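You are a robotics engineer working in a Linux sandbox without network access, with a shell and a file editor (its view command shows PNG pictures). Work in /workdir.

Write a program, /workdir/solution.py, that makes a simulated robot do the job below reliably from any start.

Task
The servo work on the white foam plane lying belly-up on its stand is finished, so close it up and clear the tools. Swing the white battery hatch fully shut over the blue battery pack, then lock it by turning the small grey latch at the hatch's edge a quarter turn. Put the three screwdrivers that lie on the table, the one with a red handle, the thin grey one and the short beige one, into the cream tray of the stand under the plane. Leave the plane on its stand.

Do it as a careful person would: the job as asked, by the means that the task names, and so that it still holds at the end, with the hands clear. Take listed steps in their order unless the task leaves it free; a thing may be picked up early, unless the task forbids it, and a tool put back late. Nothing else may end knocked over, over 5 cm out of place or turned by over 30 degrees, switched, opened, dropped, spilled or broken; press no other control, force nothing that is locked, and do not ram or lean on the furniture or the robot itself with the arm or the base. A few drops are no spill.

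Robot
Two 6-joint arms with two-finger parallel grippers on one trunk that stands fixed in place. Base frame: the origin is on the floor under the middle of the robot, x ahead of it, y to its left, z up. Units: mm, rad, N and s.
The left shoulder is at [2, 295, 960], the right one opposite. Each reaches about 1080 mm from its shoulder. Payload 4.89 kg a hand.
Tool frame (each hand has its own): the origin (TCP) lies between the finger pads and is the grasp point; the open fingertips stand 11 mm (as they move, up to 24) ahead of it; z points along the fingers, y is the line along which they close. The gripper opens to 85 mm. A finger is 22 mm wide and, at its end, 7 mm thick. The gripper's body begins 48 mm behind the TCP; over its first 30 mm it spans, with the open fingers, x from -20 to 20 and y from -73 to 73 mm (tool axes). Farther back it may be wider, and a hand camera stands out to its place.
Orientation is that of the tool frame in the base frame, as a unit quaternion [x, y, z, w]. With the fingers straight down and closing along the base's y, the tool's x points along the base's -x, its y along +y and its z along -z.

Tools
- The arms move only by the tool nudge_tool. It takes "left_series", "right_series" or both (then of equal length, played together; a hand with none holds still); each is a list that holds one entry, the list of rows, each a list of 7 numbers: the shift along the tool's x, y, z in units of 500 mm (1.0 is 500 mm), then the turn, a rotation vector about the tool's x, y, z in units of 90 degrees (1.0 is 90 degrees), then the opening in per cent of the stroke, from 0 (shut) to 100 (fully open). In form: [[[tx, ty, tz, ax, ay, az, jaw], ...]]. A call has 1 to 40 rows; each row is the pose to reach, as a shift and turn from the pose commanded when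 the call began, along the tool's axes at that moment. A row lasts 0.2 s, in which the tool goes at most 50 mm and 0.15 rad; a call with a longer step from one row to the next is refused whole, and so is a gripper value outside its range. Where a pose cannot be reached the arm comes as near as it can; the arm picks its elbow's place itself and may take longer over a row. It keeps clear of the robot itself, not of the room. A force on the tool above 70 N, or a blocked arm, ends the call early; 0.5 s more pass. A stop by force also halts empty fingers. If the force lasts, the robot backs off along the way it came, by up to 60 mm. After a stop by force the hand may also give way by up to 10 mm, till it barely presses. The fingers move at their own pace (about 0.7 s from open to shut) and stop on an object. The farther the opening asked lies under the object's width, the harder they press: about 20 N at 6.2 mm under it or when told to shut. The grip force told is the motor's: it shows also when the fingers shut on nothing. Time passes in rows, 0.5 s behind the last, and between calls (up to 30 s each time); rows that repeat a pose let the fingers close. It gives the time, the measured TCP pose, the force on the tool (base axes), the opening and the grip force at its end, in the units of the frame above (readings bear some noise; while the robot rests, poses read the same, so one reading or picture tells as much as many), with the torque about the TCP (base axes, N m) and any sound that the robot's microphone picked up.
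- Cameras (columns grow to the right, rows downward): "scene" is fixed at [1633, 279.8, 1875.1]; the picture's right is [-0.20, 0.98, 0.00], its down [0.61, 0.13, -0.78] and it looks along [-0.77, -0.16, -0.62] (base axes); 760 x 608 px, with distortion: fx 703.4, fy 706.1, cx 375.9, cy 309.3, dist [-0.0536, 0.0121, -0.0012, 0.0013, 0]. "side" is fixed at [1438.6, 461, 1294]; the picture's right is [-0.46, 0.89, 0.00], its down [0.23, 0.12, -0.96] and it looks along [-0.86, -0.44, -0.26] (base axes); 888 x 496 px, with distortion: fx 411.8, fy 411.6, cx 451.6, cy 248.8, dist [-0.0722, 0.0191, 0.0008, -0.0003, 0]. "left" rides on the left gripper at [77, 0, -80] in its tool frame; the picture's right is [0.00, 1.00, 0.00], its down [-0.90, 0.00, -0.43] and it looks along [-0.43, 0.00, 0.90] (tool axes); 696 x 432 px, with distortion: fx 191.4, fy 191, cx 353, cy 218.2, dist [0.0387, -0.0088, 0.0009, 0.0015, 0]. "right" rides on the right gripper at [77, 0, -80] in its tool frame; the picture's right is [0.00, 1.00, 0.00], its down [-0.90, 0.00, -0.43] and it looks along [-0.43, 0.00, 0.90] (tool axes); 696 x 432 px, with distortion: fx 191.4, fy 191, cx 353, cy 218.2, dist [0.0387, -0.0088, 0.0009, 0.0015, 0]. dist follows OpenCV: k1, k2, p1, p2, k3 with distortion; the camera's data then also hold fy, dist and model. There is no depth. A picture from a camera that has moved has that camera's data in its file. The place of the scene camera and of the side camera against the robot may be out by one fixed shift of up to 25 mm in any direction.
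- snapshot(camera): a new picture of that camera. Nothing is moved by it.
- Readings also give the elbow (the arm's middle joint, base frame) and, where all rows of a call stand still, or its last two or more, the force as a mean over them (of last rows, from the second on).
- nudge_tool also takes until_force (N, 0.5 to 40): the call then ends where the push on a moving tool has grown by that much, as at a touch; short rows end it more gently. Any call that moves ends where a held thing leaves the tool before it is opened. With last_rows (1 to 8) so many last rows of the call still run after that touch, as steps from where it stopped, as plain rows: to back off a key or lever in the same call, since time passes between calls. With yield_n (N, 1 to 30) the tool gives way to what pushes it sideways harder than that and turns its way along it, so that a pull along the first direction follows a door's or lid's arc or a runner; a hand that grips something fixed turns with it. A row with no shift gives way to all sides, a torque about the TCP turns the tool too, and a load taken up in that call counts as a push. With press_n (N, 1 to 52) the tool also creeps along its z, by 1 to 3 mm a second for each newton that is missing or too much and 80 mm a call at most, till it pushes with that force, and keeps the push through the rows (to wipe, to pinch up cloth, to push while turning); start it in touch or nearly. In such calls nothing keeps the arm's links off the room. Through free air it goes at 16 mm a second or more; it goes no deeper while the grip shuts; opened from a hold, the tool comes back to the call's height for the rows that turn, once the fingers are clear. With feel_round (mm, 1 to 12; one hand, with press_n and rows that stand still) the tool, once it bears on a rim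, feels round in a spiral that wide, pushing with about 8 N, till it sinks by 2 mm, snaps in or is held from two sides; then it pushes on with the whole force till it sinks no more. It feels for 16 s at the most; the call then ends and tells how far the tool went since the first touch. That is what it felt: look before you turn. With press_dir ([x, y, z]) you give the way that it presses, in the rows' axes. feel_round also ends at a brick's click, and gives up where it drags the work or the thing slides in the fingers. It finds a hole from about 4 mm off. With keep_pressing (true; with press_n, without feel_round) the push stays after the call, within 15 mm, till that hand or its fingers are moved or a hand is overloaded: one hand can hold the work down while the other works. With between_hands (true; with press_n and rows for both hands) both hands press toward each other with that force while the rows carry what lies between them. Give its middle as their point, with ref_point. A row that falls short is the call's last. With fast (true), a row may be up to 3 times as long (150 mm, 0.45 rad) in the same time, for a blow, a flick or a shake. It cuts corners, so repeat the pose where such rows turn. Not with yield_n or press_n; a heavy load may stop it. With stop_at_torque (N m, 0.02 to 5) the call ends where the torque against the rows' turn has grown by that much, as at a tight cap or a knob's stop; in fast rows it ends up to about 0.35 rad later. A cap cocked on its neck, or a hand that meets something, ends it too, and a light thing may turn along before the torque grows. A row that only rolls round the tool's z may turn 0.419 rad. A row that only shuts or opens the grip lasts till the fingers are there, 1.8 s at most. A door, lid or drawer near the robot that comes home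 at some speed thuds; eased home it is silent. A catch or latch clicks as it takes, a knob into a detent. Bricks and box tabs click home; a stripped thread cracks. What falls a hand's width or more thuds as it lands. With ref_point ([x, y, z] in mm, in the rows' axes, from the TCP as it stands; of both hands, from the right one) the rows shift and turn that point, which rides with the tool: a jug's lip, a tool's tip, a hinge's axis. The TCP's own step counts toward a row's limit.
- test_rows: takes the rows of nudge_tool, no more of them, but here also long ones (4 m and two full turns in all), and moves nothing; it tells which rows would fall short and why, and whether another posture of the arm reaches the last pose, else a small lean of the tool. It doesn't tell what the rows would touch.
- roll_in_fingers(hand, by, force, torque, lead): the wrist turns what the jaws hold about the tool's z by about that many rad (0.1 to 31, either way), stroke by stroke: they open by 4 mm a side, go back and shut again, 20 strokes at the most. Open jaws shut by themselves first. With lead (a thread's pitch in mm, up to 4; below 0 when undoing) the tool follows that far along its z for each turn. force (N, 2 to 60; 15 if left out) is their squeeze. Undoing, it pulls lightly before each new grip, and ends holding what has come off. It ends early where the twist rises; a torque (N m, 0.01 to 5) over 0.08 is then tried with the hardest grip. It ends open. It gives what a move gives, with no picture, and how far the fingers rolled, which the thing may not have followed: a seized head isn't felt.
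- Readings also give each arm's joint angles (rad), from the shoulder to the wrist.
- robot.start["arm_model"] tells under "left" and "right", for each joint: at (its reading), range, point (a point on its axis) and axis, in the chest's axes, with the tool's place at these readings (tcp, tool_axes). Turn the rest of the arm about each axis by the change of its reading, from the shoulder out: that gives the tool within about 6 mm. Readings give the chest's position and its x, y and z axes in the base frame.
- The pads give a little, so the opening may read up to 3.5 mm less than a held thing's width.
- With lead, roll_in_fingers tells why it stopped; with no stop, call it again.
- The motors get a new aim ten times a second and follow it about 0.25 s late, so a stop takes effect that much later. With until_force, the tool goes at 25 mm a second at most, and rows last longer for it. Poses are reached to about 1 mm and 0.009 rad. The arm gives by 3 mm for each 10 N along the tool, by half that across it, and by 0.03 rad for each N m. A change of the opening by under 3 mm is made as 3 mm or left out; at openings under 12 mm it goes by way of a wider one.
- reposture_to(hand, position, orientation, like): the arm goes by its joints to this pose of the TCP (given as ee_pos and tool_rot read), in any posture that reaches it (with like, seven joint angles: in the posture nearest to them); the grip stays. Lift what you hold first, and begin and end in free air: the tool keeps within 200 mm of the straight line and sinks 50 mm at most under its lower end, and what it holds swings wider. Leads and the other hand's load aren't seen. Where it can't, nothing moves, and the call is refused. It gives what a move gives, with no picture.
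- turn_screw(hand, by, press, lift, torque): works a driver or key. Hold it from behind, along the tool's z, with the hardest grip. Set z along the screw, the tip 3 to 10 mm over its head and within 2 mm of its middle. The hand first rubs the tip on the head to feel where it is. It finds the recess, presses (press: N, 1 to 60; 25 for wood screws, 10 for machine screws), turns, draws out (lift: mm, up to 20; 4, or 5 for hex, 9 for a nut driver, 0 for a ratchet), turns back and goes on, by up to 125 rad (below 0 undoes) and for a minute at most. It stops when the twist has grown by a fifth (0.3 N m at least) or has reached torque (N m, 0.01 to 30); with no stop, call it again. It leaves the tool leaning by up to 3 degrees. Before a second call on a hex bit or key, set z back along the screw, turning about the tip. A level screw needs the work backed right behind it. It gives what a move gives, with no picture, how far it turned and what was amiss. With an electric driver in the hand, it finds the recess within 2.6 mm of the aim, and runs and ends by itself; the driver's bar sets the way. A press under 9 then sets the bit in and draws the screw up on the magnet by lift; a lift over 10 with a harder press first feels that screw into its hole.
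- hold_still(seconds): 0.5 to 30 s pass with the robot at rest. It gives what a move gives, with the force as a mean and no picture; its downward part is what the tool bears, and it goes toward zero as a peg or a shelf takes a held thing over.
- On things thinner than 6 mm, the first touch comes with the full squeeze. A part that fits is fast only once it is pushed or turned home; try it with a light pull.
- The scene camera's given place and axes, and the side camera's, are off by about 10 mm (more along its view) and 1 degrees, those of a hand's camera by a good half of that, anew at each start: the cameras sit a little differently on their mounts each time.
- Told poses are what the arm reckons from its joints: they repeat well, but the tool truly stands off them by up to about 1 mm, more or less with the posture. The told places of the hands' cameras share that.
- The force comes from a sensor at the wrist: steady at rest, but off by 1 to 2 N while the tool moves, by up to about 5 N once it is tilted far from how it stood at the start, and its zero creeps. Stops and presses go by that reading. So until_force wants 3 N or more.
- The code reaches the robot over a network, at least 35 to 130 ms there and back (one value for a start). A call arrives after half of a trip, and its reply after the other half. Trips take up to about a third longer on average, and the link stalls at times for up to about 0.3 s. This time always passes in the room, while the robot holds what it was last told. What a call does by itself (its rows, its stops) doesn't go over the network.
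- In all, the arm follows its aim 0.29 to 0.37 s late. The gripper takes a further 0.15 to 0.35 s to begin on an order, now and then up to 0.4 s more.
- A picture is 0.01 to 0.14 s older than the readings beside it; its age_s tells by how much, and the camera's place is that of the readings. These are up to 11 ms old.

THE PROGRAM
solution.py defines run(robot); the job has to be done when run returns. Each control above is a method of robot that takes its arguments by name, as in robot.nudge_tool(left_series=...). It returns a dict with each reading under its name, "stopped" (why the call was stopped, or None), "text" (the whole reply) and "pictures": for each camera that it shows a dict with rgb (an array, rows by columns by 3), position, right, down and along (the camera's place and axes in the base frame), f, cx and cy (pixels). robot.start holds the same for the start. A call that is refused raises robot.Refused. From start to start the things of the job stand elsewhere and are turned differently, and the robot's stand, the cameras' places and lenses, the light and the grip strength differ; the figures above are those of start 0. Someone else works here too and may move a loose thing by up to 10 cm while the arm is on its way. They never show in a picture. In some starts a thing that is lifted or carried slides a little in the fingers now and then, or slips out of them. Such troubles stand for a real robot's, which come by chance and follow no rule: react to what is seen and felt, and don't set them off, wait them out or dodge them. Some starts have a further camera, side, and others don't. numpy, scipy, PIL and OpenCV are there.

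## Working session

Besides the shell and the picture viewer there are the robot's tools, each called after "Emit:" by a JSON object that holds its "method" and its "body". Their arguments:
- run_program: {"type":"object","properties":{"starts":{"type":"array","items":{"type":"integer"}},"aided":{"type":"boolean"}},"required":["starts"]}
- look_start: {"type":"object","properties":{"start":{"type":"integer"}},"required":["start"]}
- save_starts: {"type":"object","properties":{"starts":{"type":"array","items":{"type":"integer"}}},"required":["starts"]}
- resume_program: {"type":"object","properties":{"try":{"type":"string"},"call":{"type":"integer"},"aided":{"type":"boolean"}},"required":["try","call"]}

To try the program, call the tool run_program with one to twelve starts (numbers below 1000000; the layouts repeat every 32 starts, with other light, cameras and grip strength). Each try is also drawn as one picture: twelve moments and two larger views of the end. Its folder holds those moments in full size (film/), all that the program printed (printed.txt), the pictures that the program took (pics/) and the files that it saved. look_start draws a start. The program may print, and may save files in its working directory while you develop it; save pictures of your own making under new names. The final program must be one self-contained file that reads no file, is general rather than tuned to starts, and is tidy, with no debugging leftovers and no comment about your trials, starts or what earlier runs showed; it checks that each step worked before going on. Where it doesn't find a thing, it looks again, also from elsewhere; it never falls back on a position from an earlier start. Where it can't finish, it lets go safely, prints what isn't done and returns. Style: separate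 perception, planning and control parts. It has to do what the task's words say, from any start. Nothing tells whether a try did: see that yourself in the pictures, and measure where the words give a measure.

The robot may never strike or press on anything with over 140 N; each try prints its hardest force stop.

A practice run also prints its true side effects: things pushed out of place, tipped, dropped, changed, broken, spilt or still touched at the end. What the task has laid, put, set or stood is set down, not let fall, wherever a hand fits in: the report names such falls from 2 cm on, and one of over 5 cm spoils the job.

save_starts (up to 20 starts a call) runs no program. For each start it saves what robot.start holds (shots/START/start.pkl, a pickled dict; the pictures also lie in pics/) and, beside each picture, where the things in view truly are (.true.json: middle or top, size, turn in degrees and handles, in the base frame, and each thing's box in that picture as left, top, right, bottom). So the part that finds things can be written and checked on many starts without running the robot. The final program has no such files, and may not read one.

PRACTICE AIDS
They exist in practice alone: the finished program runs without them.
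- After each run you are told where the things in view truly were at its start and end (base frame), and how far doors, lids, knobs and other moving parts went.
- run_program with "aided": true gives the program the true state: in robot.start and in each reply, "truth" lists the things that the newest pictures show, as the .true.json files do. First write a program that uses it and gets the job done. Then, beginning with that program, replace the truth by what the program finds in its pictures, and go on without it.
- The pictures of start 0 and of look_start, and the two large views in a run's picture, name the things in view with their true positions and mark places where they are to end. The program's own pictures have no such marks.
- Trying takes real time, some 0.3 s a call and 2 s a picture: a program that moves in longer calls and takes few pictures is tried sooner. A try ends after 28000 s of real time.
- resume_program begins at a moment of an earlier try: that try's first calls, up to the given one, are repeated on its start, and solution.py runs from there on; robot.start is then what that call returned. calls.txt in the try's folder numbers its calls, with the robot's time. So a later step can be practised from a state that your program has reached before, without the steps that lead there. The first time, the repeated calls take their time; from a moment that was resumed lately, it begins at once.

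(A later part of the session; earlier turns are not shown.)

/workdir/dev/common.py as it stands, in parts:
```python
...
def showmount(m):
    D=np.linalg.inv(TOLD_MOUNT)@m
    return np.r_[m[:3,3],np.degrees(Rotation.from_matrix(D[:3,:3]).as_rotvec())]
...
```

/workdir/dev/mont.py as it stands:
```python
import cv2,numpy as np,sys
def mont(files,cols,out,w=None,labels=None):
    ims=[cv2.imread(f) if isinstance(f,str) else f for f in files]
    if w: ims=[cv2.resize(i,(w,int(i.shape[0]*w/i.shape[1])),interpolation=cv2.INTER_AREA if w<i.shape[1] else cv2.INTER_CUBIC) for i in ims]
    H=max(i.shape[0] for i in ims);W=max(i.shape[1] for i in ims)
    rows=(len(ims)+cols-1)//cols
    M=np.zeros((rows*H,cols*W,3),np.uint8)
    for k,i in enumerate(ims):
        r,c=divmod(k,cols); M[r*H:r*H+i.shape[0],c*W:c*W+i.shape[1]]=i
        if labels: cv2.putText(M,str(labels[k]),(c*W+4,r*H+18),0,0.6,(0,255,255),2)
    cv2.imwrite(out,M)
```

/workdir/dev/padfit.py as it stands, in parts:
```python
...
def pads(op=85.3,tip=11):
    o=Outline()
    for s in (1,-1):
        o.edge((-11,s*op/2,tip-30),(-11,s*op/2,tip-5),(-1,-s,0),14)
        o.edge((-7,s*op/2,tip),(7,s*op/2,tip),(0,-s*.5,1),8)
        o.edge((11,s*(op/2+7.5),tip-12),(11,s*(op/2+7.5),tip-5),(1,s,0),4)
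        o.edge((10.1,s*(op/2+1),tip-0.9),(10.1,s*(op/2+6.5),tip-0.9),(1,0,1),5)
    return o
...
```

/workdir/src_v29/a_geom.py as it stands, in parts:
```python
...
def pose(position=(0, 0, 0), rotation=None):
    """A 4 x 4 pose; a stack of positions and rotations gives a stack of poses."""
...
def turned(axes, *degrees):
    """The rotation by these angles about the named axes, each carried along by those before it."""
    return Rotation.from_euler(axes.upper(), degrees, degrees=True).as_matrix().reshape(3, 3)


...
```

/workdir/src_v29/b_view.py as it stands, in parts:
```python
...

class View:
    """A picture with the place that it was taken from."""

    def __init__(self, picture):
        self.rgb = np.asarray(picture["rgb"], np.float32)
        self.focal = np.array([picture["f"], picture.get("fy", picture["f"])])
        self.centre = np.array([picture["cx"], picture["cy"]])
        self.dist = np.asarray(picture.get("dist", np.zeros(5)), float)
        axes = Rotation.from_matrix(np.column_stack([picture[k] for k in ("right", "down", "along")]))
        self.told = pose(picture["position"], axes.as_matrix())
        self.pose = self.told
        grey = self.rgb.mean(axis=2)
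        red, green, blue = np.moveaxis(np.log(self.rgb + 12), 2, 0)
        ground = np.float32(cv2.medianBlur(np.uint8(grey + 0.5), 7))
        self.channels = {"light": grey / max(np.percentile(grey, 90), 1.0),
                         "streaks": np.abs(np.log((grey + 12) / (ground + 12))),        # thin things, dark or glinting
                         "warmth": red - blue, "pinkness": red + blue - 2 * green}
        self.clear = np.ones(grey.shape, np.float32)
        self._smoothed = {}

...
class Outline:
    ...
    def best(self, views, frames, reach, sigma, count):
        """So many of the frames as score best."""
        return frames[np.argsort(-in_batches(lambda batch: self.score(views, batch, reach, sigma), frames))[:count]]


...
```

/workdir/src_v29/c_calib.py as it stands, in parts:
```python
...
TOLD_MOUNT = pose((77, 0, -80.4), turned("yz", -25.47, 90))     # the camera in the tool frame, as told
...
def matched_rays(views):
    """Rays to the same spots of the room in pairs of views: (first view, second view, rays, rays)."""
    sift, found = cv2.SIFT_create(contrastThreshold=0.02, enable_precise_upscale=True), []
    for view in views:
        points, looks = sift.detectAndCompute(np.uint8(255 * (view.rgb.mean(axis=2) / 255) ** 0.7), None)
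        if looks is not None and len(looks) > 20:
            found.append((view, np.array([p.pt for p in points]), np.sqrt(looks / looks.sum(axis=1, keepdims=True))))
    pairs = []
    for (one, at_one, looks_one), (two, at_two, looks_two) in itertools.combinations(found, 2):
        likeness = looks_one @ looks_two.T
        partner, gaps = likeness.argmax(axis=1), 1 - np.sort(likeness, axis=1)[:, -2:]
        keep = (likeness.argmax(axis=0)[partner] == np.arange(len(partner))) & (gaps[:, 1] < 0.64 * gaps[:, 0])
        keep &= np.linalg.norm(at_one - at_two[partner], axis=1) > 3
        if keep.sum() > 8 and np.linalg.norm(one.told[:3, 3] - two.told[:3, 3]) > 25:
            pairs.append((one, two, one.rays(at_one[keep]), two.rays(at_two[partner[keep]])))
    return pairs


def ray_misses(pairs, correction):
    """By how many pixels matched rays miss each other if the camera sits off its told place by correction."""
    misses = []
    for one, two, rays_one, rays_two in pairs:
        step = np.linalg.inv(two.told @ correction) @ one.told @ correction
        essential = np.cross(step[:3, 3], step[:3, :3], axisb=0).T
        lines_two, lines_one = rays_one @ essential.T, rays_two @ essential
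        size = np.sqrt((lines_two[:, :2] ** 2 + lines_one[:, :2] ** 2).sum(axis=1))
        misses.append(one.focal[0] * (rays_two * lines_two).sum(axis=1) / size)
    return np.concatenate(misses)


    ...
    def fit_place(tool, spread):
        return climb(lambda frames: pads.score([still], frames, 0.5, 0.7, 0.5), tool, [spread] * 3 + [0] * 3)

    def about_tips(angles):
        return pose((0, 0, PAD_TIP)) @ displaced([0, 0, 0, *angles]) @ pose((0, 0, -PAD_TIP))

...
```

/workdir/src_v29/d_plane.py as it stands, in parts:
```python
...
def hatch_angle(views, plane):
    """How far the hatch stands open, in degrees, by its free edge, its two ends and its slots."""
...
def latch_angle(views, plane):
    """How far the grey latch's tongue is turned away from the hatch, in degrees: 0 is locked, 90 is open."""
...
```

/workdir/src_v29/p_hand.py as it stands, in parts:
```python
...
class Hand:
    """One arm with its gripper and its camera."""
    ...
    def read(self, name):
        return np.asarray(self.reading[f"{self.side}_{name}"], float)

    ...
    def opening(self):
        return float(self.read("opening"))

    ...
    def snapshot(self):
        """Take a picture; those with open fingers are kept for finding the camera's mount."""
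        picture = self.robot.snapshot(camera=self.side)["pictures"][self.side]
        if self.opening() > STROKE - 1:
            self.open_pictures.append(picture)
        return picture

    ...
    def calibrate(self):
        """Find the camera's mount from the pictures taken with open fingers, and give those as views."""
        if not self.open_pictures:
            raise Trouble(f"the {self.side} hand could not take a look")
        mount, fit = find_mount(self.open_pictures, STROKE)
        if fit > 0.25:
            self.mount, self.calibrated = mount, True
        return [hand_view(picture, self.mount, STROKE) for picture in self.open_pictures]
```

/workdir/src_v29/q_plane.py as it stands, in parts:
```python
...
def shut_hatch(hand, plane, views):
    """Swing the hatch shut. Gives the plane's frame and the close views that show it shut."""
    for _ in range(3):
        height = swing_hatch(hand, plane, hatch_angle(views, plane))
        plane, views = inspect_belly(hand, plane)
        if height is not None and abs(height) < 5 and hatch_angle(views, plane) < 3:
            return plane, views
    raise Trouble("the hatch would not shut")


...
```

```bash
cd /workdir && cat > dev/toldm.py <<'E'
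from common import *
import collections
R=collections.defaultdict(list)
for f in sorted(glob.glob('shots/*/start.pkl'),key=lambda f:int(f.split('/')[1])):
    st=pickle.load(open(f,'rb')); row=[]
    for side in ('left','right'):
        tcp=pose(st[side+'_ee_pos'],Rotation.from_quat(st[side+'_tool_rot']).as_matrix()); p=st['pictures'][side]
        row+=list(showmount(np.linalg.inv(tcp)@View(p).told))
    R[tuple((np.round(np.array(row)*2)/2+0.0).tolist())].append(int(f.split('/')[1]))
for k,v in R.items(): print(k,v)
print(sorted(p.keys()))
E
python3 dev/toldm.py | cut -c1-260; grep -n "TOLD_MOUNT" src/*.py | cut -c1-170
```

```text
(77.0, 0.5, -81.0, 0.0, 0.0, 0.0, 77.0, 0.0, -80.0, 0.0, 0.0, 0.0) [0, 14, 23]
(76.5, 0.0, -81.0, 0.0, 0.0, 0.0, 77.0, 0.5, -80.0, 0.0, 0.0, 0.0) [1, 45]
(77.5, 0.0, -80.5, 0.0, 0.0, 0.0, 76.5, -0.5, -80.0, 0.0, 0.0, 0.0) [2]
(77.5, 0.0, -80.5, 0.0, 0.0, 0.0, 77.0, 0.0, -80.0, 0.0, 0.0, 0.0) [3, 21]
(77.5, 0.0, -81.0, 0.0, 0.0, 0.0, 77.5, -0.5, -80.0, 0.0, 0.0, 0.0) [4]
(76.5, 0.5, -80.5, 0.0, 0.0, 0.0, 76.5, 0.5, -80.0, 0.0, 0.0, 0.0) [5]
(76.5, 0.0, -80.5, 0.0, 0.0, 0.0, 77.0, 0.5, -79.5, 0.0, 0.0, 0.0) [6]
(76.5, 0.0, -81.0, 0.0, 0.0, 0.0, 77.0, 0.0, -80.0, 0.0, 0.0, 0.0) [7]
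(77.5, 0.5, -81.0, 0.0, 0.0, 0.0, 77.0, 0.0, -80.0, 0.0, 0.0, 0.0) [8]
(77.0, 0.0, -80.5, 0.0, 0.0, 0.0, 77.0, 0.0, -80.0, 0.0, 0.0, 0.0) [9]
(77.0, 0.0, -81.0, 0.0, 0.0, 0.0, 77.0, 0.0, -80.0, 0.0, 0.0, 0.0) [10]
(77.0, -0.5, -81.0, 0.0, 0.0, 0.0, 76.5, 0.0, -80.0, 0.0, 0.0, 0.0) [11]
(77.0, 0.5, -81.0, 0.0, 0.0, 0.0, 77.5, 0.0, -80.0, 0.0, 0.0, 0.0) [12]
(77.0, -0.5, -80.5, 0.0, 0.0, 0.0, 76.5, 0.0, -80.0, 0.0, 0.0, 0.0) [13]
(77.5, 0.0, -81.0, 0.0, 0.0, 0.0, 77.0, 0.0, -79.5, 0.0, 0.0, 0.0) [15]
(76.5, -1.0, -81.5, 0.0, 0.0, 0.0, 77.0, 0.5, -80.0, 0.0, 0.0, 0.0) [16]
(76.5, 0.0, -81.0, 0.0, 0.0, 0.0, 77.5, 0.0, -80.0, 0.0, 0.0, 0.0) [17]
(77.5, 0.0, -81.0, 0.0, 0.0, 0.0, 77.5, 0.0, -79.5, 0.0, 0.0, 0.0) [18, 2295]
(76.5, 0.5, -81.0, 0.0, 0.0, 0.0, 77.0, 0.5, -80.0, 0.0, 0.0, 0.0) [19]
(77.0, -0.5, -81.0, 0.0, 0.0, 0.0, 77.0, -0.5, -80.0, 0.0, 0.0, 0.0) [20]
(77.0, -0.5, -81.0, 0.0, 0.0, 0.0, 77.0, 0.0, -80.0, 0.0, 0.0, 0.0) [22]
(77.5, 0.5, -80.5, 0.0, 0.0, 0.0, 77.0, -0.5, -80.0, 0.0, 0.0, 0.0) [24]
(77.0, 0.5, -80.5, 0.0, 0.0, 0.0, 77.0, 0.0, -80.0, 0.0, 0.0, 0.0) [25, 44]
(76.5, 0.0, -80.5, 0.0, 0.0, 0.0, 76.5, 0.5, -80.0, 0.0, 0.0, 0.0) [26]
(76.0, 0.0, -81.0, 0.0, 0.0, 0.0, 77.0, 0.0, -80.0, 0.0, 0.0, 0.0) [27]
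(77.0, 0.5, -80.5, 0.0, 0.0, 0.0, 77.0, 0.5, -80.0, 0.0, 0.0, 0.0) [28, 31]
(77.5, -0.5, -80.5, 0.0, 0.0, 0.0, 77.0, 0.0, -80.0, 0.0, 0.0, 0.0) [29]
(77.0, -0.5, -81.5, 0.0, 0.0, 0.0, 77.0, 0.0, -80.0, 0.0, 0.0, 0.0) [30]
(77.5, 0.0, -81.0, 0.0, 0.0, 0.0, 77.0, -0.5, -80.0, 0.0, 0.0, 0.0) [38]
(77.5, 0.0, -81.0, 0.0, 0.0, 0.0, 79.5, 0.0, -79.0, 0.0, 0.0, 0.0) [4203]
(77.5, -0.5, -81.0, 0.0, 0.0, 0.0, 77.0, -0.5, -80.0, 0.0, 0.0, 0.0) [4236]
['age_s', 'along', 'cx', 'cy', 'dist', 'down', 'f', 'fy', 'model', 'position', 'rgb', 'right']
src/c_calib.py:5:TOLD_MOUNT = pose((77, 0, -80.4), turned("yz", -25.47, 90))     # the camera in the tool frame, as told
src/c_calib.py:75:    tool, score = fit_place(pads.best([still], np.linalg.inv(TOLD_MOUNT) @ pose(shifts), 2, 1.5, 1)[0], 1.5)
src/c_calib.py:78:            return np.r_[ray_misses(pairs, np.linalg.inv(tool @ about_tips(angles) @ TOLD_MOUNT)), angles]
src/c_calib.py:96:    view.pose = view.told @ np.linalg.inv(TOLD_MOUNT) @ mount
src/p_hand.py:17:        self.mount, self.calibrated, self.open_pictures = TOLD_MOUNT, False, []
```

```bash
cd /workdir && python3 - <<'E'
p='src/b_view.py'; s=open(p).read()
s=s.replace('''class View:
    """A picture with the place that it was taken from."""

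    def __init__(self, picture):
''','''class View:
    """A hand camera's picture, with the poses of the tool and the camera when it was taken."""

    def __init__(self, picture):
''')
s=s.replace('''        self.told = pose(picture["position"], axes.as_matrix())
        self.pose = self.told
''','''        self.tool, self.pose = picture["tool"], pose(picture["position"], axes.as_matrix())
''')
open(p,'w').write(s)

p='src/c_calib.py'; s=open(p).read()
s=s.replace('''TOLD_MOUNT = pose((77, 0, -80.4), turned("yz", -25.47, 90))     # the camera in the tool frame, as told
''','')
s=s.replace("np.linalg.norm(one.told[:3, 3] - two.told[:3, 3])","np.linalg.norm(one.pose[:3, 3] - two.pose[:3, 3])")
s=s.replace('''def ray_misses(pairs, correction):
    """By how many pixels matched rays miss each other if the camera sits off its told place by correction."""
''','''def ray_misses(pairs, mount):
    """By how many pixels matched rays miss each other if the camera has this pose in the tool frame."""
''')
s=s.replace("np.linalg.inv(two.told @ correction) @ one.told @ correction","np.linalg.inv(two.tool @ mount) @ one.tool @ mount")
s=s.replace('''    tool, score = fit_place(pads.best([still], np.linalg.inv(TOLD_MOUNT) @ pose(shifts), 2, 1.5, 1)[0], 1.5)
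''','''    told = np.linalg.inv(views[0].pose) @ views[0].tool             # the tool in the camera's frame
    tool, score = fit_place(pads.best([still], told @ pose(shifts), 2, 1.5, 1)[0], 1.5)
''')
s=s.replace("np.linalg.inv(tool @ about_tips(angles) @ TOLD_MOUNT)","np.linalg.inv(tool @ about_tips(angles))")
s=s.replace("view.pose = view.told @ np.linalg.inv(TOLD_MOUNT) @ mount","view.pose = view.tool @ mount")
open(p,'w').write(s)

p='src/p_hand.py'; s=open(p).read()
s=s.replace("self.mount, self.calibrated, self.open_pictures = TOLD_MOUNT, False, []","self.mount, self.calibrated, self.open_pictures = None, False, []")
s=s.replace('''        """Take a picture; those with open fingers are kept for finding the camera's mount."""
        picture = self.robot.snapshot(camera=self.side)["pictures"][self.side]
''','''        """Take a picture and note the tool's pose in it; those with open fingers are kept for finding the mount."""
        self.reading = self.robot.snapshot(camera=self.side)
        picture = dict(self.reading["pictures"][self.side], tool=self.pose())
''')
s=s.replace('''        if fit > 0.25:
            self.mount, self.calibrated = mount, True
''','''        if fit > 0.25 or not self.calibrated:
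            self.mount, self.calibrated = mount, fit > 0.25
''')
open(p,'w').write(s)

p='src/q_plane.py'; s=open(p).read()
s=s.replace("hatch_angle(views, plane) < 3:","hatch_angle(views, plane) < 7:")
open(p,'w').write(s)
E
grep -n "TOLD_MOUNT\|\.told" src/*.py; awk 'length>120{print FILENAME": "FNR}' src/*.py
cat > dev/toldlog.py <<'E'
np.set_printoptions(suppress=True,linewidth=200,precision=1)
def NOTE(*a):
    with open('notes.txt','a') as f: print(*a,file=f)
_snap=Hand.snapshot
def snap(self):
    before=self.pose(); p=_snap(self); v=View(p)
    NOTE(self.side,(np.linalg.inv(v.tool)@v.pose)[:3,3],'moved since the last reply',(np.linalg.inv(before)@v.tool)[:3,3],'open %.1f'%self.opening()); return p
Hand.snapshot=snap
_ib=inspect_belly
def inspect_belly(hand,plane):
    r=_ib(hand,plane); NOTE('PLANE',r[0][:3,3],'L',latch_angle(r[1],r[0]),'H',hatch_angle(r[1],r[0])); return r
_sh=swing_hatch
def swing_hatch(*a):
    r=_sh(*a); NOTE('FELT',r); return r
E
python3 dev/build.py dev/toldlog.py
```

```text
(no output)
```

Emit:
{"method": "run_program", "body": {"starts": [4203,2295], "aided": true}}

```text
start 4203: the program crashed; ended at 0 s after 1 calls; force stops 0; side effects: none; picture: runs/032_start4203/film.png
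truly, at the start (base frame, mm): battery hatch middle [721.0, -140.0, 1166.0], turned to 80.0 degrees (shut 0.0, open 165.0); hatch latch middle [650.0, -86.0, 1131.0], turned to 90.0 degrees (shut 0.0, open 90.0); flat screwdriver middle [820.0, 279.0, 770.0], turned -55.0 degrees; parts tray middle [741.0, -72.0, 797.0], turned 168.0 degrees; fine screwdriver middle [716.0, 232.0, 768.0], turned 135.0 degrees; pocket screwdriver middle [640.0, 166.0, 766.0], turned 135.0 degrees; elevator link adjuster middle [246.0, -55.0, 1092.0], turned to 360.0 degrees (shut 0.0, open 1080.0); elevator middle [209.0, -11.0, 1068.0], turned to 3.0 degrees (shut 0.0, open 30.0); right main wheel middle [646.0, 38.0, 1200.0], turned to -0.2 degrees (shut 0.0, open 360.0); rudder middle [181.0, -3.0, 976.0], turned to -3.0 degrees (shut 0.0, open 35.0)
truly, at the end (base frame, mm): battery hatch middle [721.0, -140.0, 1166.0], turned to 80.0 degrees (shut 0.0, open 165.0); hatch latch middle [650.0, -86.0, 1131.0], turned to 90.0 degrees (shut 0.0, open 90.0); flat screwdriver middle [820.0, 279.0, 770.0], turned -55.0 degrees; parts tray middle [741.0, -72.0, 797.0], turned 168.0 degrees; fine screwdriver middle [716.0, 232.0, 768.0], turned 135.0 degrees; pocket screwdriver middle [640.0, 166.0, 766.0], turned 135.0 degrees; elevator link adjuster middle [246.0, -55.0, 1092.0], turned to 360.0 degrees (shut 0.0, open 1080.0); elevator middle [209.0, -11.0, 1068.0], turned to 3.0 degrees (shut 0.0, open 30.0); right main wheel middle [646.0, 38.0, 1200.0], turned to -0.2 degrees (shut 0.0, open 360.0); rudder middle [181.0, -3.0, 976.0], turned to -3.0 degrees (shut 0.0, open 35.0)
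truly, parts that move: battery hatch turns from 0 (shut) to 165 (open) degrees: 80 at the start, 80 to 80 on the way, 80 at the end; hatch latch turns from 0 (shut) to 90 (open) degrees: 90 at the start, 90 to 90 on the way, 90 at the end; elevator link adjuster turns from 0 (shut) to 1080 (open) degrees: 360 at the start, 360 to 360 on the way, 360 at the end; elevator turns from 0 (shut) to 30 (open) degrees: 3 at the start, 3 to 3 on the way, 3 at the end; right main wheel turns from 0 (shut) to 360 (open) degrees: -0.2 at the start, -0.2 to -0.2 on the way, -0.2 at the end; rudder turns from 0 (shut) to 35 (open) degrees: -3 at the start, -3 to -3 on the way, -3 at the end
Traceback (most recent call last):
  File "solution.py", line 1432, in run
    plane = close_up(Hand(robot, "right"), undone)
  File "solution.py", line 1399, in close_up
    located = attempt(undone, "shutting and locking the hatch", locate_plane, hand)
  File "solution.py", line 1391, in attempt
    return step(*arguments)
  File "solution.py", line 1090, in locate_plane
    hand.snapshot()
    ~~~~~~~~~~~~~^^
  File "solution.py", line 1448, in snap
    before=self.pose(); p=_snap(self); v=View(p)
                          ~~~~~^^^^^^
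  File "solution.py", line 1058, in snapshot
    picture = dict(self.reading["pictures"][self.side], tool=self.pose())
                                                             ~~~~~~~~~^^
  File "solution.py", line 989, in pose
    return pose(self.read("ee_pos"), Rotation.from_quat(self.read("tool_rot")).as_matrix())
                ~~~~~~~~~^^^^^^^^^^
  File "solution.py", line 986, in read
    return np.asarray(self.reading[f"{self.side}_{name}"], float)
                      ~~~~~~~~~~~~^^^^^^^^^^^^^^^^^^^^^^^
KeyError: 'right_ee_pos'

start 2295: the program crashed; ended at 0 s after 1 calls; force stops 0; side effects: none; picture: runs/032_start2295/film.png
truly, at the start (base frame, mm): battery hatch middle [721.0, -140.0, 1166.0], turned to 80.0 degrees (shut 0.0, open 165.0); hatch latch middle [650.0, -86.0, 1131.0], turned to 90.0 degrees (shut 0.0, open 90.0); flat screwdriver middle [812.0, 256.0, 770.0], turned 140.0 degrees; parts tray middle [741.0, -72.0, 797.0], turned 168.0 degrees; fine screwdriver middle [716.0, 232.0, 768.0], turned 135.0 degrees; pocket screwdriver middle [640.0, 166.0, 766.0], turned 135.0 degrees; elevator link adjuster middle [246.0, -55.0, 1092.0], turned to 360.0 degrees (shut 0.0, open 1080.0); left main wheel middle [603.0, -210.0, 1194.0], turned to -0.2 degrees (shut 0.0, open 360.0); elevator middle [209.0, -11.0, 1068.0], turned to 3.0 degrees (shut 0.0, open 30.0); rudder link adjuster middle [255.0, 10.0, 1033.0], turned to -360.0 degrees (shut 0.0, open 1080.0); right main wheel middle [646.0, 38.0, 1200.0], turned to -0.2 degrees (shut 0.0, open 360.0); foam trainer plane middle [589.0, -76.0, 1037.0], turned 170.0 degrees; battery strap middle [692.0, -115.0, 1086.0], its own corners [[696.0, -130.0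, 1064.0], [680.0, -127.0, 1065.0], [688.0, -88.0, 1090.0], [704.0, -91.0, 1089.0]], 79% lying open; rudder middle [181.0, -3.0, 976.0], turned to -3.0 degrees (shut 0.0, open 35.0); battery pack middle [694.0, -108.0, 1074.0], turned 170.0 degrees
truly, at the end (base frame, mm): battery hatch middle [721.0, -140.0, 1166.0], turned to 80.0 degrees (shut 0.0, open 165.0); hatch latch middle [650.0, -86.0, 1131.0], turned to 90.0 degrees (shut 0.0, open 90.0); flat screwdriver middle [812.0, 256.0, 770.0], turned 140.0 degrees; parts tray middle [741.0, -72.0, 797.0], turned 168.0 degrees; fine screwdriver middle [716.0, 232.0, 768.0], turned 135.0 degrees; pocket screwdriver middle [640.0, 166.0, 766.0], turned 135.0 degrees; elevator link adjuster middle [246.0, -55.0, 1092.0], turned to 360.0 degrees (shut 0.0, open 1080.0); left main wheel middle [603.0, -210.0, 1194.0], turned to -0.2 degrees (shut 0.0, open 360.0); elevator middle [209.0, -11.0, 1068.0], turned to 3.0 degrees (shut 0.0, open 30.0); rudder link adjuster middle [255.0, 10.0, 1033.0], turned to -360.0 degrees (shut 0.0, open 1080.0); right main wheel middle [646.0, 38.0, 1200.0], turned to -0.2 degrees (shut 0.0, open 360.0); foam trainer plane middle [589.0, -76.0, 1037.0], turned 170.0 degrees; battery strap middle [692.0, -115.0, 1086.0], its own corners [[696.0, -130.0, 1064.0], [680.0, -127.0, 1065.0], [688.0, -88.0, 1090.0], [704.0, -91.0, 1089.0]], 79% lying open; rudder middle [181.0, -3.0, 976.0], turned to -3.0 degrees (shut 0.0, open 35.0); battery pack middle [694.0, -108.0, 1074.0], turned 170.0 degrees
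truly, parts that move: battery hatch turns from 0 (shut) to 165 (open) degrees: 80 at the start, 80 to 80 on the way, 80 at the end; hatch latch turns from 0 (shut) to 90 (open) degrees: 90 at the start, 90 to 90 on the way, 90 at the end; elevator link adjuster turns from 0 (shut) to 1080 (open) degrees: 360 at the start, 360 to 360 on the way, 360 at the end; left main wheel turns from 0 (shut) to 360 (open) degrees: -0.2 at the start, -0.2 to -0.2 on the way, -0.2 at the end; elevator turns from 0 (shut) to 30 (open) degrees: 3 at the start, 3 to 3 on the way, 3 at the end; rudder link adjuster turns from 0 (shut) to 1080 (open) degrees: -360 at the start, -360 to -360 on the way, -360 at the end; right main wheel turns from 0 (shut) to 360 (open) degrees: -0.2 at the start, -0.2 to -0.2 on the way, -0.2 at the end; rudder turns from 0 (shut) to 35 (open) degrees: -3 at the start, -3 to -3 on the way, -3 at the end
Traceback (most recent call last):
  File "solution.py", line 1432, in run
    plane = close_up(Hand(robot, "right"), undone)
  File "solution.py", line 1399, in close_up
    located = attempt(undone, "shutting and locking the hatch", locate_plane, hand)
  File "solution.py", line 1391, in attempt
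    return step(*arguments)
  File "solution.py", line 1090, in locate_plane
    hand.snapshot()
    ~~~~~~~~~~~~~^^
  File "solution.py", line 1448, in snap
    before=self.pose(); p=_snap(self); v=View(p)
                          ~~~~~^^^^^^
  File "solution.py", line 1058, in snapshot
    picture = dict(self.reading["pictures"][self.side], tool=self.pose())
                                                             ~~~~~~~~~^^
  File "solution.py", line 989, in pose
    return pose(self.read("ee_pos"), Rotation.from_quat(self.read("tool_rot")).as_matrix())
                ~~~~~~~~~^^^^^^^^^^
  File "solution.py", line 986, in read
    return np.asarray(self.reading[f"{self.side}_{name}"], float)
                      ~~~~~~~~~~~~^^^^^^^^^^^^^^^^^^^^^^^
KeyError: 'right_ee_pos'
```

```bash
cd /workdir && ls && ls src dev && diff -r src src_v29; cat dev/toldlog.py; cat dev/build.py
```

```text
__pycache__
dev
out
pics
runs
shots
solution.py
src
src_hooks
src_v22
src_v23
src_v26
src_v29
start0
dev:
ba0.py
build.py
c2365.py
cache.py
cam0.py
colstat.py
common.py
dead.py
dead2.py
dead3.py
drop.py
drop2.py
ex1.py
ex2.py
ex3.py
fitfeat.py
force.py
fp.py
hl.py
l4203.py
l4203b.py
l4203c.py
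l4203d.py
latchlog.py
latchscan.py
lib0.py
margins.py
mont.py
mountstat.py
note.py
padfit.py
pale.py
pale2.py
planeerr.py
reg.py
repick.py
repick2.py
res12.py
res616.py
resx.py
sdstat.py
sim.py
simshift.py
simstand.py
steep.py
steep2.py
summ.py
t.py
t2.py
toldlog.py
toldm.py
trace.py
traystat.py
traystat2.py
tuck0.py
tuck1.py
tuck2.py
tuck3.py
tuck4.py
tuck5.py
tucker.py

src:
0_doc.py
a_geom.py
b_view.py
c_calib.py
d_plane.py
e_table.py
k_kin.py
l_plan.py
p_hand.py
q_plane.py
r_tools.py
diff -r src/b_view.py src_v29/b_view.py
6c6
<     """A hand camera's picture, with the poses of the tool and the camera when it was taken."""
---
>     """A picture with the place that it was taken from."""
14c14,15
<         self.tool, self.pose = picture["tool"], pose(picture["position"], axes.as_matrix())
---
>         self.told = pose(picture["position"], axes.as_matrix())
>         self.pose = self.told
diff -r src/c_calib.py src_v29/c_calib.py
4a5
> TOLD_MOUNT = pose((77, 0, -80.4), turned("yz", -25.47, 90))     # the camera in the tool frame, as told
39c40
<         if keep.sum() > 8 and np.linalg.norm(one.pose[:3, 3] - two.pose[:3, 3]) > 25:
---
>         if keep.sum() > 8 and np.linalg.norm(one.told[:3, 3] - two.told[:3, 3]) > 25:
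44,45c45,46
< def ray_misses(pairs, mount):
<     """By how many pixels matched rays miss each other if the camera has this pose in the tool frame."""
---
> def ray_misses(pairs, correction):
>     """By how many pixels matched rays miss each other if the camera sits off its told place by correction."""
48c49
<         step = np.linalg.inv(two.tool @ mount) @ one.tool @ mount
---
>         step = np.linalg.inv(two.told @ correction) @ one.told @ correction
74,75c75
<     told = np.linalg.inv(views[0].pose) @ views[0].tool             # the tool in the camera's frame
<     tool, score = fit_place(pads.best([still], told @ pose(shifts), 2, 1.5, 1)[0], 1.5)
---
>     tool, score = fit_place(pads.best([still], np.linalg.inv(TOLD_MOUNT) @ pose(shifts), 2, 1.5, 1)[0], 1.5)
78c78
<             return np.r_[ray_misses(pairs, np.linalg.inv(tool @ about_tips(angles))), angles]
---
>             return np.r_[ray_misses(pairs, np.linalg.inv(tool @ about_tips(angles) @ TOLD_MOUNT)), angles]
96c96
<     view.pose = view.tool @ mount
---
>     view.pose = view.told @ np.linalg.inv(TOLD_MOUNT) @ mount
diff -r src/p_hand.py src_v29/p_hand.py
17c17
<         self.mount, self.calibrated, self.open_pictures = None, False, []
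---
>         self.mount, self.calibrated, self.open_pictures = TOLD_MOUNT, False, []
91,93c91,92
<         """Take a picture and note the tool's pose in it; those with open fingers are kept for finding the mount."""
<         self.reading = self.robot.snapshot(camera=self.side)
<         picture = dict(self.reading["pictures"][self.side], tool=self.pose())
---
>         """Take a picture; those with open fingers are kept for finding the camera's mount."""
>         picture = self.robot.snapshot(camera=self.side)["pictures"][self.side]
106,107c105,106
<         if fit > 0.25 or not self.calibrated:
<             self.mount, self.calibrated = mount, fit > 0.25
---
>         if fit > 0.25:
>             self.mount, self.calibrated = mount, True
diff -r src/q_plane.py src_v29/q_plane.py
76c76
<         if height is not None and abs(height) < 5 and hatch_angle(views, plane) < 7:
---
>         if height is not None and abs(height) < 5 and hatch_angle(views, plane) < 3:
np.set_printoptions(suppress=True,linewidth=200,precision=1)
def NOTE(*a):
    with open('notes.txt','a') as f: print(*a,file=f)
_snap=Hand.snapshot
def snap(self):
    before=self.pose(); p=_snap(self); v=View(p)
    NOTE(self.side,(np.linalg.inv(v.tool)@v.pose)[:3,3],'moved since the last reply',(np.linalg.inv(before)@v.tool)[:3,3],'open %.1f'%self.opening()); return p
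Hand.snapshot=snap
_ib=inspect_belly
def inspect_belly(hand,plane):
    r=_ib(hand,plane); NOTE('PLANE',r[0][:3,3],'L',latch_angle(r[1],r[0]),'H',hatch_angle(r[1],r[0])); return r
_sh=swing_hatch
def swing_hatch(*a):
    r=_sh(*a); NOTE('FELT',r); return r
import glob,sys
parts=[open(f).read() for f in sorted(glob.glob('/workdir/src/[0a-z]_*.py'))]
txt=''.join(parts)
for extra in sys.argv[1:]: txt+='\n\n'+open(extra).read()
open('/workdir/solution.py','w').write(txt)
```

```bash
cd /workdir && cat src/p_hand.py
```

```text
# ======================================================================== control: one hand

class Trouble(Exception):
    """A step could not be done."""


class Hand:
    """One arm with its gripper and its camera."""

    def __init__(self, robot, side):
        self.robot, self.side = robot, side
        self.arm = ArmModel(robot.start, side)
        self.reading = robot.start
        self.grip = STROKE
        self.mount, self.calibrated, self.open_pictures = None, False, []
        self.obstacles, self.yard = np.zeros((1, 4)), None

    def read(self, name):
        return np.asarray(self.reading[f"{self.side}_{name}"], float)

    def pose(self):
        return pose(self.read("ee_pos"), Rotation.from_quat(self.read("tool_rot")).as_matrix())

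    def joints(self):
        return self.read("joint angles")[self.arm.moving]

    def opening(self):
        return float(self.read("opening"))

    def play(self, poses, **options):
        """Run these poses as rows; tells whether the call was stopped."""
        steps = np.linalg.inv(self.pose()) @ np.array(poses)
        twists = Rotation.from_matrix(steps[:, :3, :3]).as_rotvec()
        jaws = np.full(len(steps), 100 * self.grip / STROKE)
        rows = np.column_stack([steps[:, :3, 3] / 500, twists / (np.pi / 2), jaws])
        try:
            self.reading = self.robot.nudge_tool(**{f"{self.side}_series": [rows.tolist()]}, **options)
        except self.robot.Refused as refusal:
            raise Trouble(f"the {self.side} arm refused a move ({refusal})") from refusal
        return bool(self.reading["stopped"])

    def feel(self, targets, stride=3.0, turn=0.1, **options):
        """Move through the targets till a stop that the options ask for; tells whether one came."""
        poses = [self.pose()]
        for target in targets:
            poses += steps_between(poses[-1], target, stride, turn)
        poses = poses[1:] + [poses[-1]]
        for first in range(0, len(poses), 40):
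            rows = poses[first:first + 40]
            if self.play(rows, **options):
                return True
            if np.linalg.norm(self.pose()[:3, 3] - rows[-1][:3, 3]) > 8:
                raise Trouble(f"the {self.side} arm fell short of its aim")
        return False

    def move(self, targets, stride=40.0, exact=False):
        """Move through the targets in free air."""
        if self.feel(targets, stride, 0.14):
            raise Trouble(f"the {self.side} arm was stopped on its way")
        if exact:
            self.settle(targets[-1])

    def settle(self, target):
        """Take out the little by which a move has missed its target."""
        if np.linalg.norm(self.pose()[:3, 3] - target[:3, 3]) > 0.4:
            self.play([target] * 2)

    def way_to(self, goal):
        """A way to the goal that keeps the arm off what is known to be there, or None."""
        return plan_way(self.arm, self.joints(), self.pose(), goal, self.obstacles, self.yard)

    def travel(self, goal):
        """Go to the goal by a free way."""
        way = self.way_to(goal)
        if way is None:
            raise Trouble(f"the {self.side} arm has no free way")
        self.move(way)

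    def rise(self, height, stride=15.0):
        self.move([pose((0, 0, height)) @ self.pose()], stride)

        """Open or shut the fingers where the hand stands; gives the opening that they come to."""
        self.grip = opening
        self.play([self.pose()] * 5)
        return self.opening()

    def snapshot(self):
        """Take a picture and note the tool's pose in it; those with open fingers are kept for finding the mount."""
        self.reading = self.robot.snapshot(camera=self.side)
        picture = dict(self.reading["pictures"][self.side], tool=self.pose())
        if self.opening() > STROKE - 1:
            self.open_pictures.append(picture)
        return picture

    def look(self):
        return hand_view(self.snapshot(), self.mount, self.opening())

    def calibrate(self):
        """Find the camera's mount from the pictures taken with open fingers, and give those as views."""
        if not self.open_pictures:
            raise Trouble(f"the {self.side} hand could not take a look")
        mount, fit = find_mount(self.open_pictures, STROKE)
        if fit > 0.25 or not self.calibrated:
            self.mount, self.calibrated = mount, fit > 0.25
        return [hand_view(picture, self.mount, STROKE) for picture in self.open_pictures]
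```

```bash
cd /workdir && cat src/0_doc.py src/a_geom.py src/b_view.py src/c_calib.py
```

```text
"""Shut and lock the foam plane's battery hatch, then put the three screwdrivers into the tray of its stand.

The right hand swings the hatch shut and turns the latch; the left hand then clears the table.

Perception  fits the outlines of the plane, the tray and the screwdrivers to pictures from the hand cameras.
Planning    chooses grasps, places and ways that keep the arms clear of the plane, the stand and the tray.
Control     makes the moves, feels for each contact, checks each step by touch or sight, and repeats it if need be.

Lengths are in mm and angles in degrees, unless noted. Frames and poses are 4 x 4 matrices.
"""
import copy
import itertools
from collections import namedtuple

import cv2
import numpy as np
from scipy.optimize import least_squares
from scipy.spatial.transform import Rotation


# ======================================================================== geometry

def unit(v):
    v = np.asarray(v, float)
    return v / np.linalg.norm(v, axis=-1, keepdims=True)


def pose(position=(0, 0, 0), rotation=None):
    """A 4 x 4 pose; a stack of positions and rotations gives a stack of poses."""
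    position = np.asarray(position, float)
    out = np.zeros(position.shape[:-1] + (4, 4))
    out[..., :3, :3] = np.eye(3) if rotation is None else rotation
    out[..., :3, 3] = position
    out[..., 3, 3] = 1
    return out


def turned(axes, *degrees):
    """The rotation by these angles about the named axes, each carried along by those before it."""
    return Rotation.from_euler(axes.upper(), degrees, degrees=True).as_matrix().reshape(3, 3)


def displaced(steps):
    """Poses from rows of a shift (mm) and a rotation vector (degrees)."""
    steps = np.asarray(steps, float)
    return pose(steps[..., :3], Rotation.from_rotvec(np.radians(steps[..., 3:])).as_matrix())


def apply(poses, points):
    """The points, given in the frame of each pose, in the frame that the poses are given in."""
    points = np.asarray(points, float)
    shift = poses[..., :3, 3] if points.ndim == 1 else poses[..., None, :3, 3]
    return points @ np.swapaxes(poses[..., :3, :3], -1, -2) + shift


def heading(frame):
    """Direction of a frame's x axis on the floor plan, in degrees."""
    return np.degrees(np.arctan2(frame[1, 0], frame[0, 0]))


def levelled(frame):
    return pose(frame[:3, 3], turned("z", heading(frame)))


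def wrapped(degrees):
    return (degrees + 180) % 360 - 180


def fingers_down(yaw, pitch=0.0, roll=0.0):
    """Tool rotation with the fingers down and its x along yaw, then tipped about its y and its x."""
    return turned("zx", yaw, 180) @ turned("yx", pitch, roll)


# ======================================================================== perception: pictures

class View:
    """A hand camera's picture, with the poses of the tool and the camera when it was taken."""

    def __init__(self, picture):
        self.rgb = np.asarray(picture["rgb"], np.float32)
        self.focal = np.array([picture["f"], picture.get("fy", picture["f"])])
        self.centre = np.array([picture["cx"], picture["cy"]])
        self.dist = np.asarray(picture.get("dist", np.zeros(5)), float)
        axes = Rotation.from_matrix(np.column_stack([picture[k] for k in ("right", "down", "along")]))
        self.tool, self.pose = picture["tool"], pose(picture["position"], axes.as_matrix())
        grey = self.rgb.mean(axis=2)
        red, green, blue = np.moveaxis(np.log(self.rgb + 12), 2, 0)
        ground = np.float32(cv2.medianBlur(np.uint8(grey + 0.5), 7))
        self.channels = {"light": grey / max(np.percentile(grey, 90), 1.0),
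                         "streaks": np.abs(np.log((grey + 12) / (ground + 12))),        # thin things, dark or glinting
                         "warmth": red - blue, "pinkness": red + blue - 2 * green}
        self.clear = np.ones(grey.shape, np.float32)
        self._smoothed = {}

    def pixels(self, local):
        """Pixel places of points in the camera's frame; those out of its field land off the picture."""
        depth = np.maximum(local[..., 2], 1e-3)
        x, y = np.clip(local[..., 0] / depth, -2.2, 2.2), np.clip(local[..., 1] / depth, -1.5, 1.5)
        k1, k2, p1, p2, k3 = self.dist
        r2 = x * x + y * y
        gain = 1 + r2 * (k1 + r2 * (k2 + r2 * k3))
        u = self.focal[0] * (x * gain + 2 * p1 * x * y + p2 * (r2 + 2 * x * x)) + self.centre[0]
        v = self.focal[1] * (y * gain + 2 * p2 * x * y + p1 * (r2 + 2 * y * y)) + self.centre[1]
        return np.where(r2 < 4.6, u, -9).astype(np.float32), v.astype(np.float32)

    def project(self, frames, points):
        return self.pixels(apply(np.linalg.inv(self.pose) @ frames, points))

    def rays(self, pixels):
        """Directions, in the camera's frame and with z = 1, of the rays through these pixels."""
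        matrix = np.array([[self.focal[0], 0, self.centre[0]], [0, self.focal[1], self.centre[1]], [0, 0, 1]])
        flat = cv2.undistortPoints(np.asarray(pixels, float).reshape(-1, 1, 2), matrix, self.dist)[:, 0]
        return np.column_stack([flat, np.ones(len(flat))])

    def masked(self, hides):
        """This view without the parts for whose rays, given in the camera's frame, hides(rays) is true."""
        height, width = self.clear.shape
        grid = np.stack(np.meshgrid(np.arange(1.5, width, 4), np.arange(1.5, height, 4)), axis=-1)
        clear = np.float32(~hides(self.rays(grid))).reshape(grid.shape[:2])
        view = copy.copy(self)
        view.clear = self.clear * cv2.resize(clear, (width, height), interpolation=cv2.INTER_NEAREST)
        view._smoothed = {}
        return view

    def sample(self, channel, sigma, frames, points):
        """A smoothed channel at these points of each frame; NaN off the picture and where it is masked."""
        if (channel, sigma) not in self._smoothed:
            smooth = cv2.GaussianBlur(self.channels[channel], (0, 0), sigma)
            self._smoothed[channel, sigma] = np.where(self.clear > 0, smooth, np.nan).astype(np.float32)
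        return cv2.remap(self._smoothed[channel, sigma], *self.project(frames, points), cv2.INTER_LINEAR,
                         borderMode=cv2.BORDER_CONSTANT, borderValue=np.nan)


class Outline:
    """Edges of a thing in its own frame: points, each with the direction in which a picture's channel rises."""

    def __init__(self, channel="light"):
        self.channel, self.points, self.rising = channel, np.zeros((0, 3)), np.zeros((0, 3))

    def add(self, points, rising):
        self.points = np.vstack([self.points, points])
        self.rising = np.vstack([self.rising, np.broadcast_to(unit(rising), np.shape(points))])
        return self

    def edge(self, start, end, rising, count):
        return self.add(np.linspace(start, end, count), rising)

    def line(self, start, end, across, count, sign=1):
        """A dark line (or a light one, with sign -1); across reaches from its middle to one side."""
        across = np.asarray(across, float)
        for side in (across, -across):
            self.edge(start + side, end + side, sign * side, count)
        return self

    def ring(self, centre, first, second, count, sign=1):
        """An ellipse with these half axes, dark inside (or light, with sign -1)."""
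        angles = np.arange(count)[:, None] * 2 * np.pi / count
        spokes = np.cos(angles) * first + np.sin(angles) * second
        return self.add(centre + spokes, sign * spokes)

    def contrasts(self, view, frames, reach, sigma):
        """For each frame and point, by how much the channel rises; NaN where it is not in view."""
        both = np.vstack([self.points + reach * self.rising, self.points - reach * self.rising])
        values = view.sample(self.channel, sigma, frames, both)
        return values[:, :len(self.points)] - values[:, len(self.points):]

    def score(self, views, frames, reach, sigma, full=0.25):
        """How well the edges show in the views with the thing at each of the frames, from -1 to 1."""
        return np.mean([np.nan_to_num(np.tanh(self.contrasts(view, frames, reach, sigma) / full)).mean(axis=1)
                        for view in views], axis=0)

    def best(self, views, frames, reach, sigma, count):
        """So many of the frames as score best."""
        return frames[np.argsort(-in_batches(lambda batch: self.score(views, batch, reach, sigma), frames))[:count]]


def in_batches(function, frames):
    return np.concatenate([function(frames[i:i + 4000]) for i in range(0, len(frames), 4000)])


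def climb(score, frame, spread, rounds=12, tries=120):
    """The frame near the given one that scores best; spread is the search's width in mm and degrees."""
    random = np.random.default_rng(0)
    mean, shape = np.zeros(6), np.diag(np.asarray(spread, float))
    for _ in range(rounds):
        steps = mean + random.normal(size=(tries, len(shape))) @ shape
        steps[0] = mean
        best = steps[np.argsort(-score(frame @ displaced(steps)))[:tries // 8]]
        shape = np.linalg.qr(np.vstack([0.75 * (best - mean) / np.sqrt(len(best)), 0.55 * shape]), mode="r")
        mean = best.mean(axis=0)
    frame = frame @ displaced(mean)
    return frame, float(score(frame[None])[0])


# ======================================================================== perception: the hand camera's mount

PAD_TIP = 11.0                                                  # open fingertips, ahead of the TCP
STROKE = 85.0                                                   # between the open fingers


def fingertip(opening):
    """How far the fingertips stand ahead of the TCP at this opening."""
    return np.interp(opening, (0, 15, 30, 45, 60, 72, 85), (24.2, 24.0, 23.0, 21.6, 19.3, 16.0, PAD_TIP))


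def pad_outline(opening):
    """The silhouette of both open finger pads as the hand's camera sees it, in the tool frame."""
    outline, half = Outline(), opening / 2
    for side in (1, -1):
        inner, outer = side * half, side * (half + 6.6)
        outline.edge((-11, inner, PAD_TIP - 32), (-11, inner, PAD_TIP - 5), (-1, -side, 0), 14)
        outline.edge((-6, inner, PAD_TIP), (6, inner, PAD_TIP), (0, -side / 2, 1), 8)
        outline.edge((11, outer, PAD_TIP - 9), (11, outer, PAD_TIP - 5), (1, side, 0), 4)
        outline.edge((9.7, inner + side, PAD_TIP - 1.2), (9.7, outer - side, PAD_TIP - 1.2), (1, 0, 1), 6)
    return outline


def matched_rays(views):
    """Rays to the same spots of the room in pairs of views: (first view, second view, rays, rays)."""
    sift, found = cv2.SIFT_create(contrastThreshold=0.02, enable_precise_upscale=True), []
    for view in views:
        points, looks = sift.detectAndCompute(np.uint8(255 * (view.rgb.mean(axis=2) / 255) ** 0.7), None)
        if looks is not None and len(looks) > 20:
            found.append((view, np.array([p.pt for p in points]), np.sqrt(looks / looks.sum(axis=1, keepdims=True))))
    pairs = []
    for (one, at_one, looks_one), (two, at_two, looks_two) in itertools.combinations(found, 2):
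        likeness = looks_one @ looks_two.T
        partner, gaps = likeness.argmax(axis=1), 1 - np.sort(likeness, axis=1)[:, -2:]
        keep = (likeness.argmax(axis=0)[partner] == np.arange(len(partner))) & (gaps[:, 1] < 0.64 * gaps[:, 0])
        keep &= np.linalg.norm(at_one - at_two[partner], axis=1) > 3
        if keep.sum() > 8 and np.linalg.norm(one.pose[:3, 3] - two.pose[:3, 3]) > 25:
            pairs.append((one, two, one.rays(at_one[keep]), two.rays(at_two[partner[keep]])))
    return pairs


def ray_misses(pairs, mount):
    """By how many pixels matched rays miss each other if the camera has this pose in the tool frame."""
    misses = []
    for one, two, rays_one, rays_two in pairs:
        step = np.linalg.inv(two.tool @ mount) @ one.tool @ mount
        essential = np.cross(step[:3, 3], step[:3, :3], axisb=0).T
        lines_two, lines_one = rays_one @ essential.T, rays_two @ essential
        size = np.sqrt((lines_two[:, :2] ** 2 + lines_one[:, :2] ** 2).sum(axis=1))
        misses.append(one.focal[0] * (rays_two * lines_two).sum(axis=1) / size)
    return np.concatenate(misses)


def find_mount(pictures, opening):
    """Where a hand's camera truly sits in the tool frame, from pictures taken with open fingers from several places.

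    The pads, which stand still in the pictures, give its place; the room, which moves, gives its axes. For that the
    hand has to have shifted between the pictures, not only turned.
    """
    views = [View(picture) for picture in pictures]
    still = View(pictures[0])
    still.channels["light"], still.pose = np.mean([view.channels["light"] for view in views], axis=0), np.eye(4)
    pads, pairs = pad_outline(opening), matched_rays(views)

    def fit_place(tool, spread):
        return climb(lambda frames: pads.score([still], frames, 0.5, 0.7, 0.5), tool, [spread] * 3 + [0] * 3)

    def about_tips(angles):
        return pose((0, 0, PAD_TIP)) @ displaced([0, 0, 0, *angles]) @ pose((0, 0, -PAD_TIP))

    shifts = np.array(list(itertools.product(range(-24, 25, 2), range(-24, 25, 2), range(-34, 35, 2))), float)
    told = np.linalg.inv(views[0].pose) @ views[0].tool             # the tool in the camera's frame
    tool, score = fit_place(pads.best([still], told @ pose(shifts), 2, 1.5, 1)[0], 1.5)
    for softness in (2.0, 0.5) if pairs else ():
        def misses(angles):
            return np.r_[ray_misses(pairs, np.linalg.inv(tool @ about_tips(angles))), angles]
        tool = tool @ about_tips(least_squares(misses, np.zeros(3), loss="cauchy", f_scale=softness).x)
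        tool, score = fit_place(tool, 0.5)
    return np.linalg.inv(tool), score


def hand_view(picture, mount, opening):
    """A hand camera's picture, put at its true place and with the fingers masked out."""
    def fingers(rays):
        rays, hidden = rays @ mount[:3, :3].T, False
        for x in (-12, 0, 12):
            _, y, z = (mount[:3, 3] + rays * (x - mount[0, 3]) / np.minimum(rays[:, :1], -1e-3)).T
            beside, knuckle = np.abs(y) - opening / 2, np.maximum(fingertip(opening) - 25 - z, 0)
            between = (beside <= -2.5 - knuckle / 3) & (z >= -44)
            hidden |= (z < fingertip(opening) + 2.5) & (beside < 10 + 1.5 * knuckle) & ~between
        return hidden

    view = View(picture).masked(fingers)
    view.pose = view.tool @ mount
    return view
```

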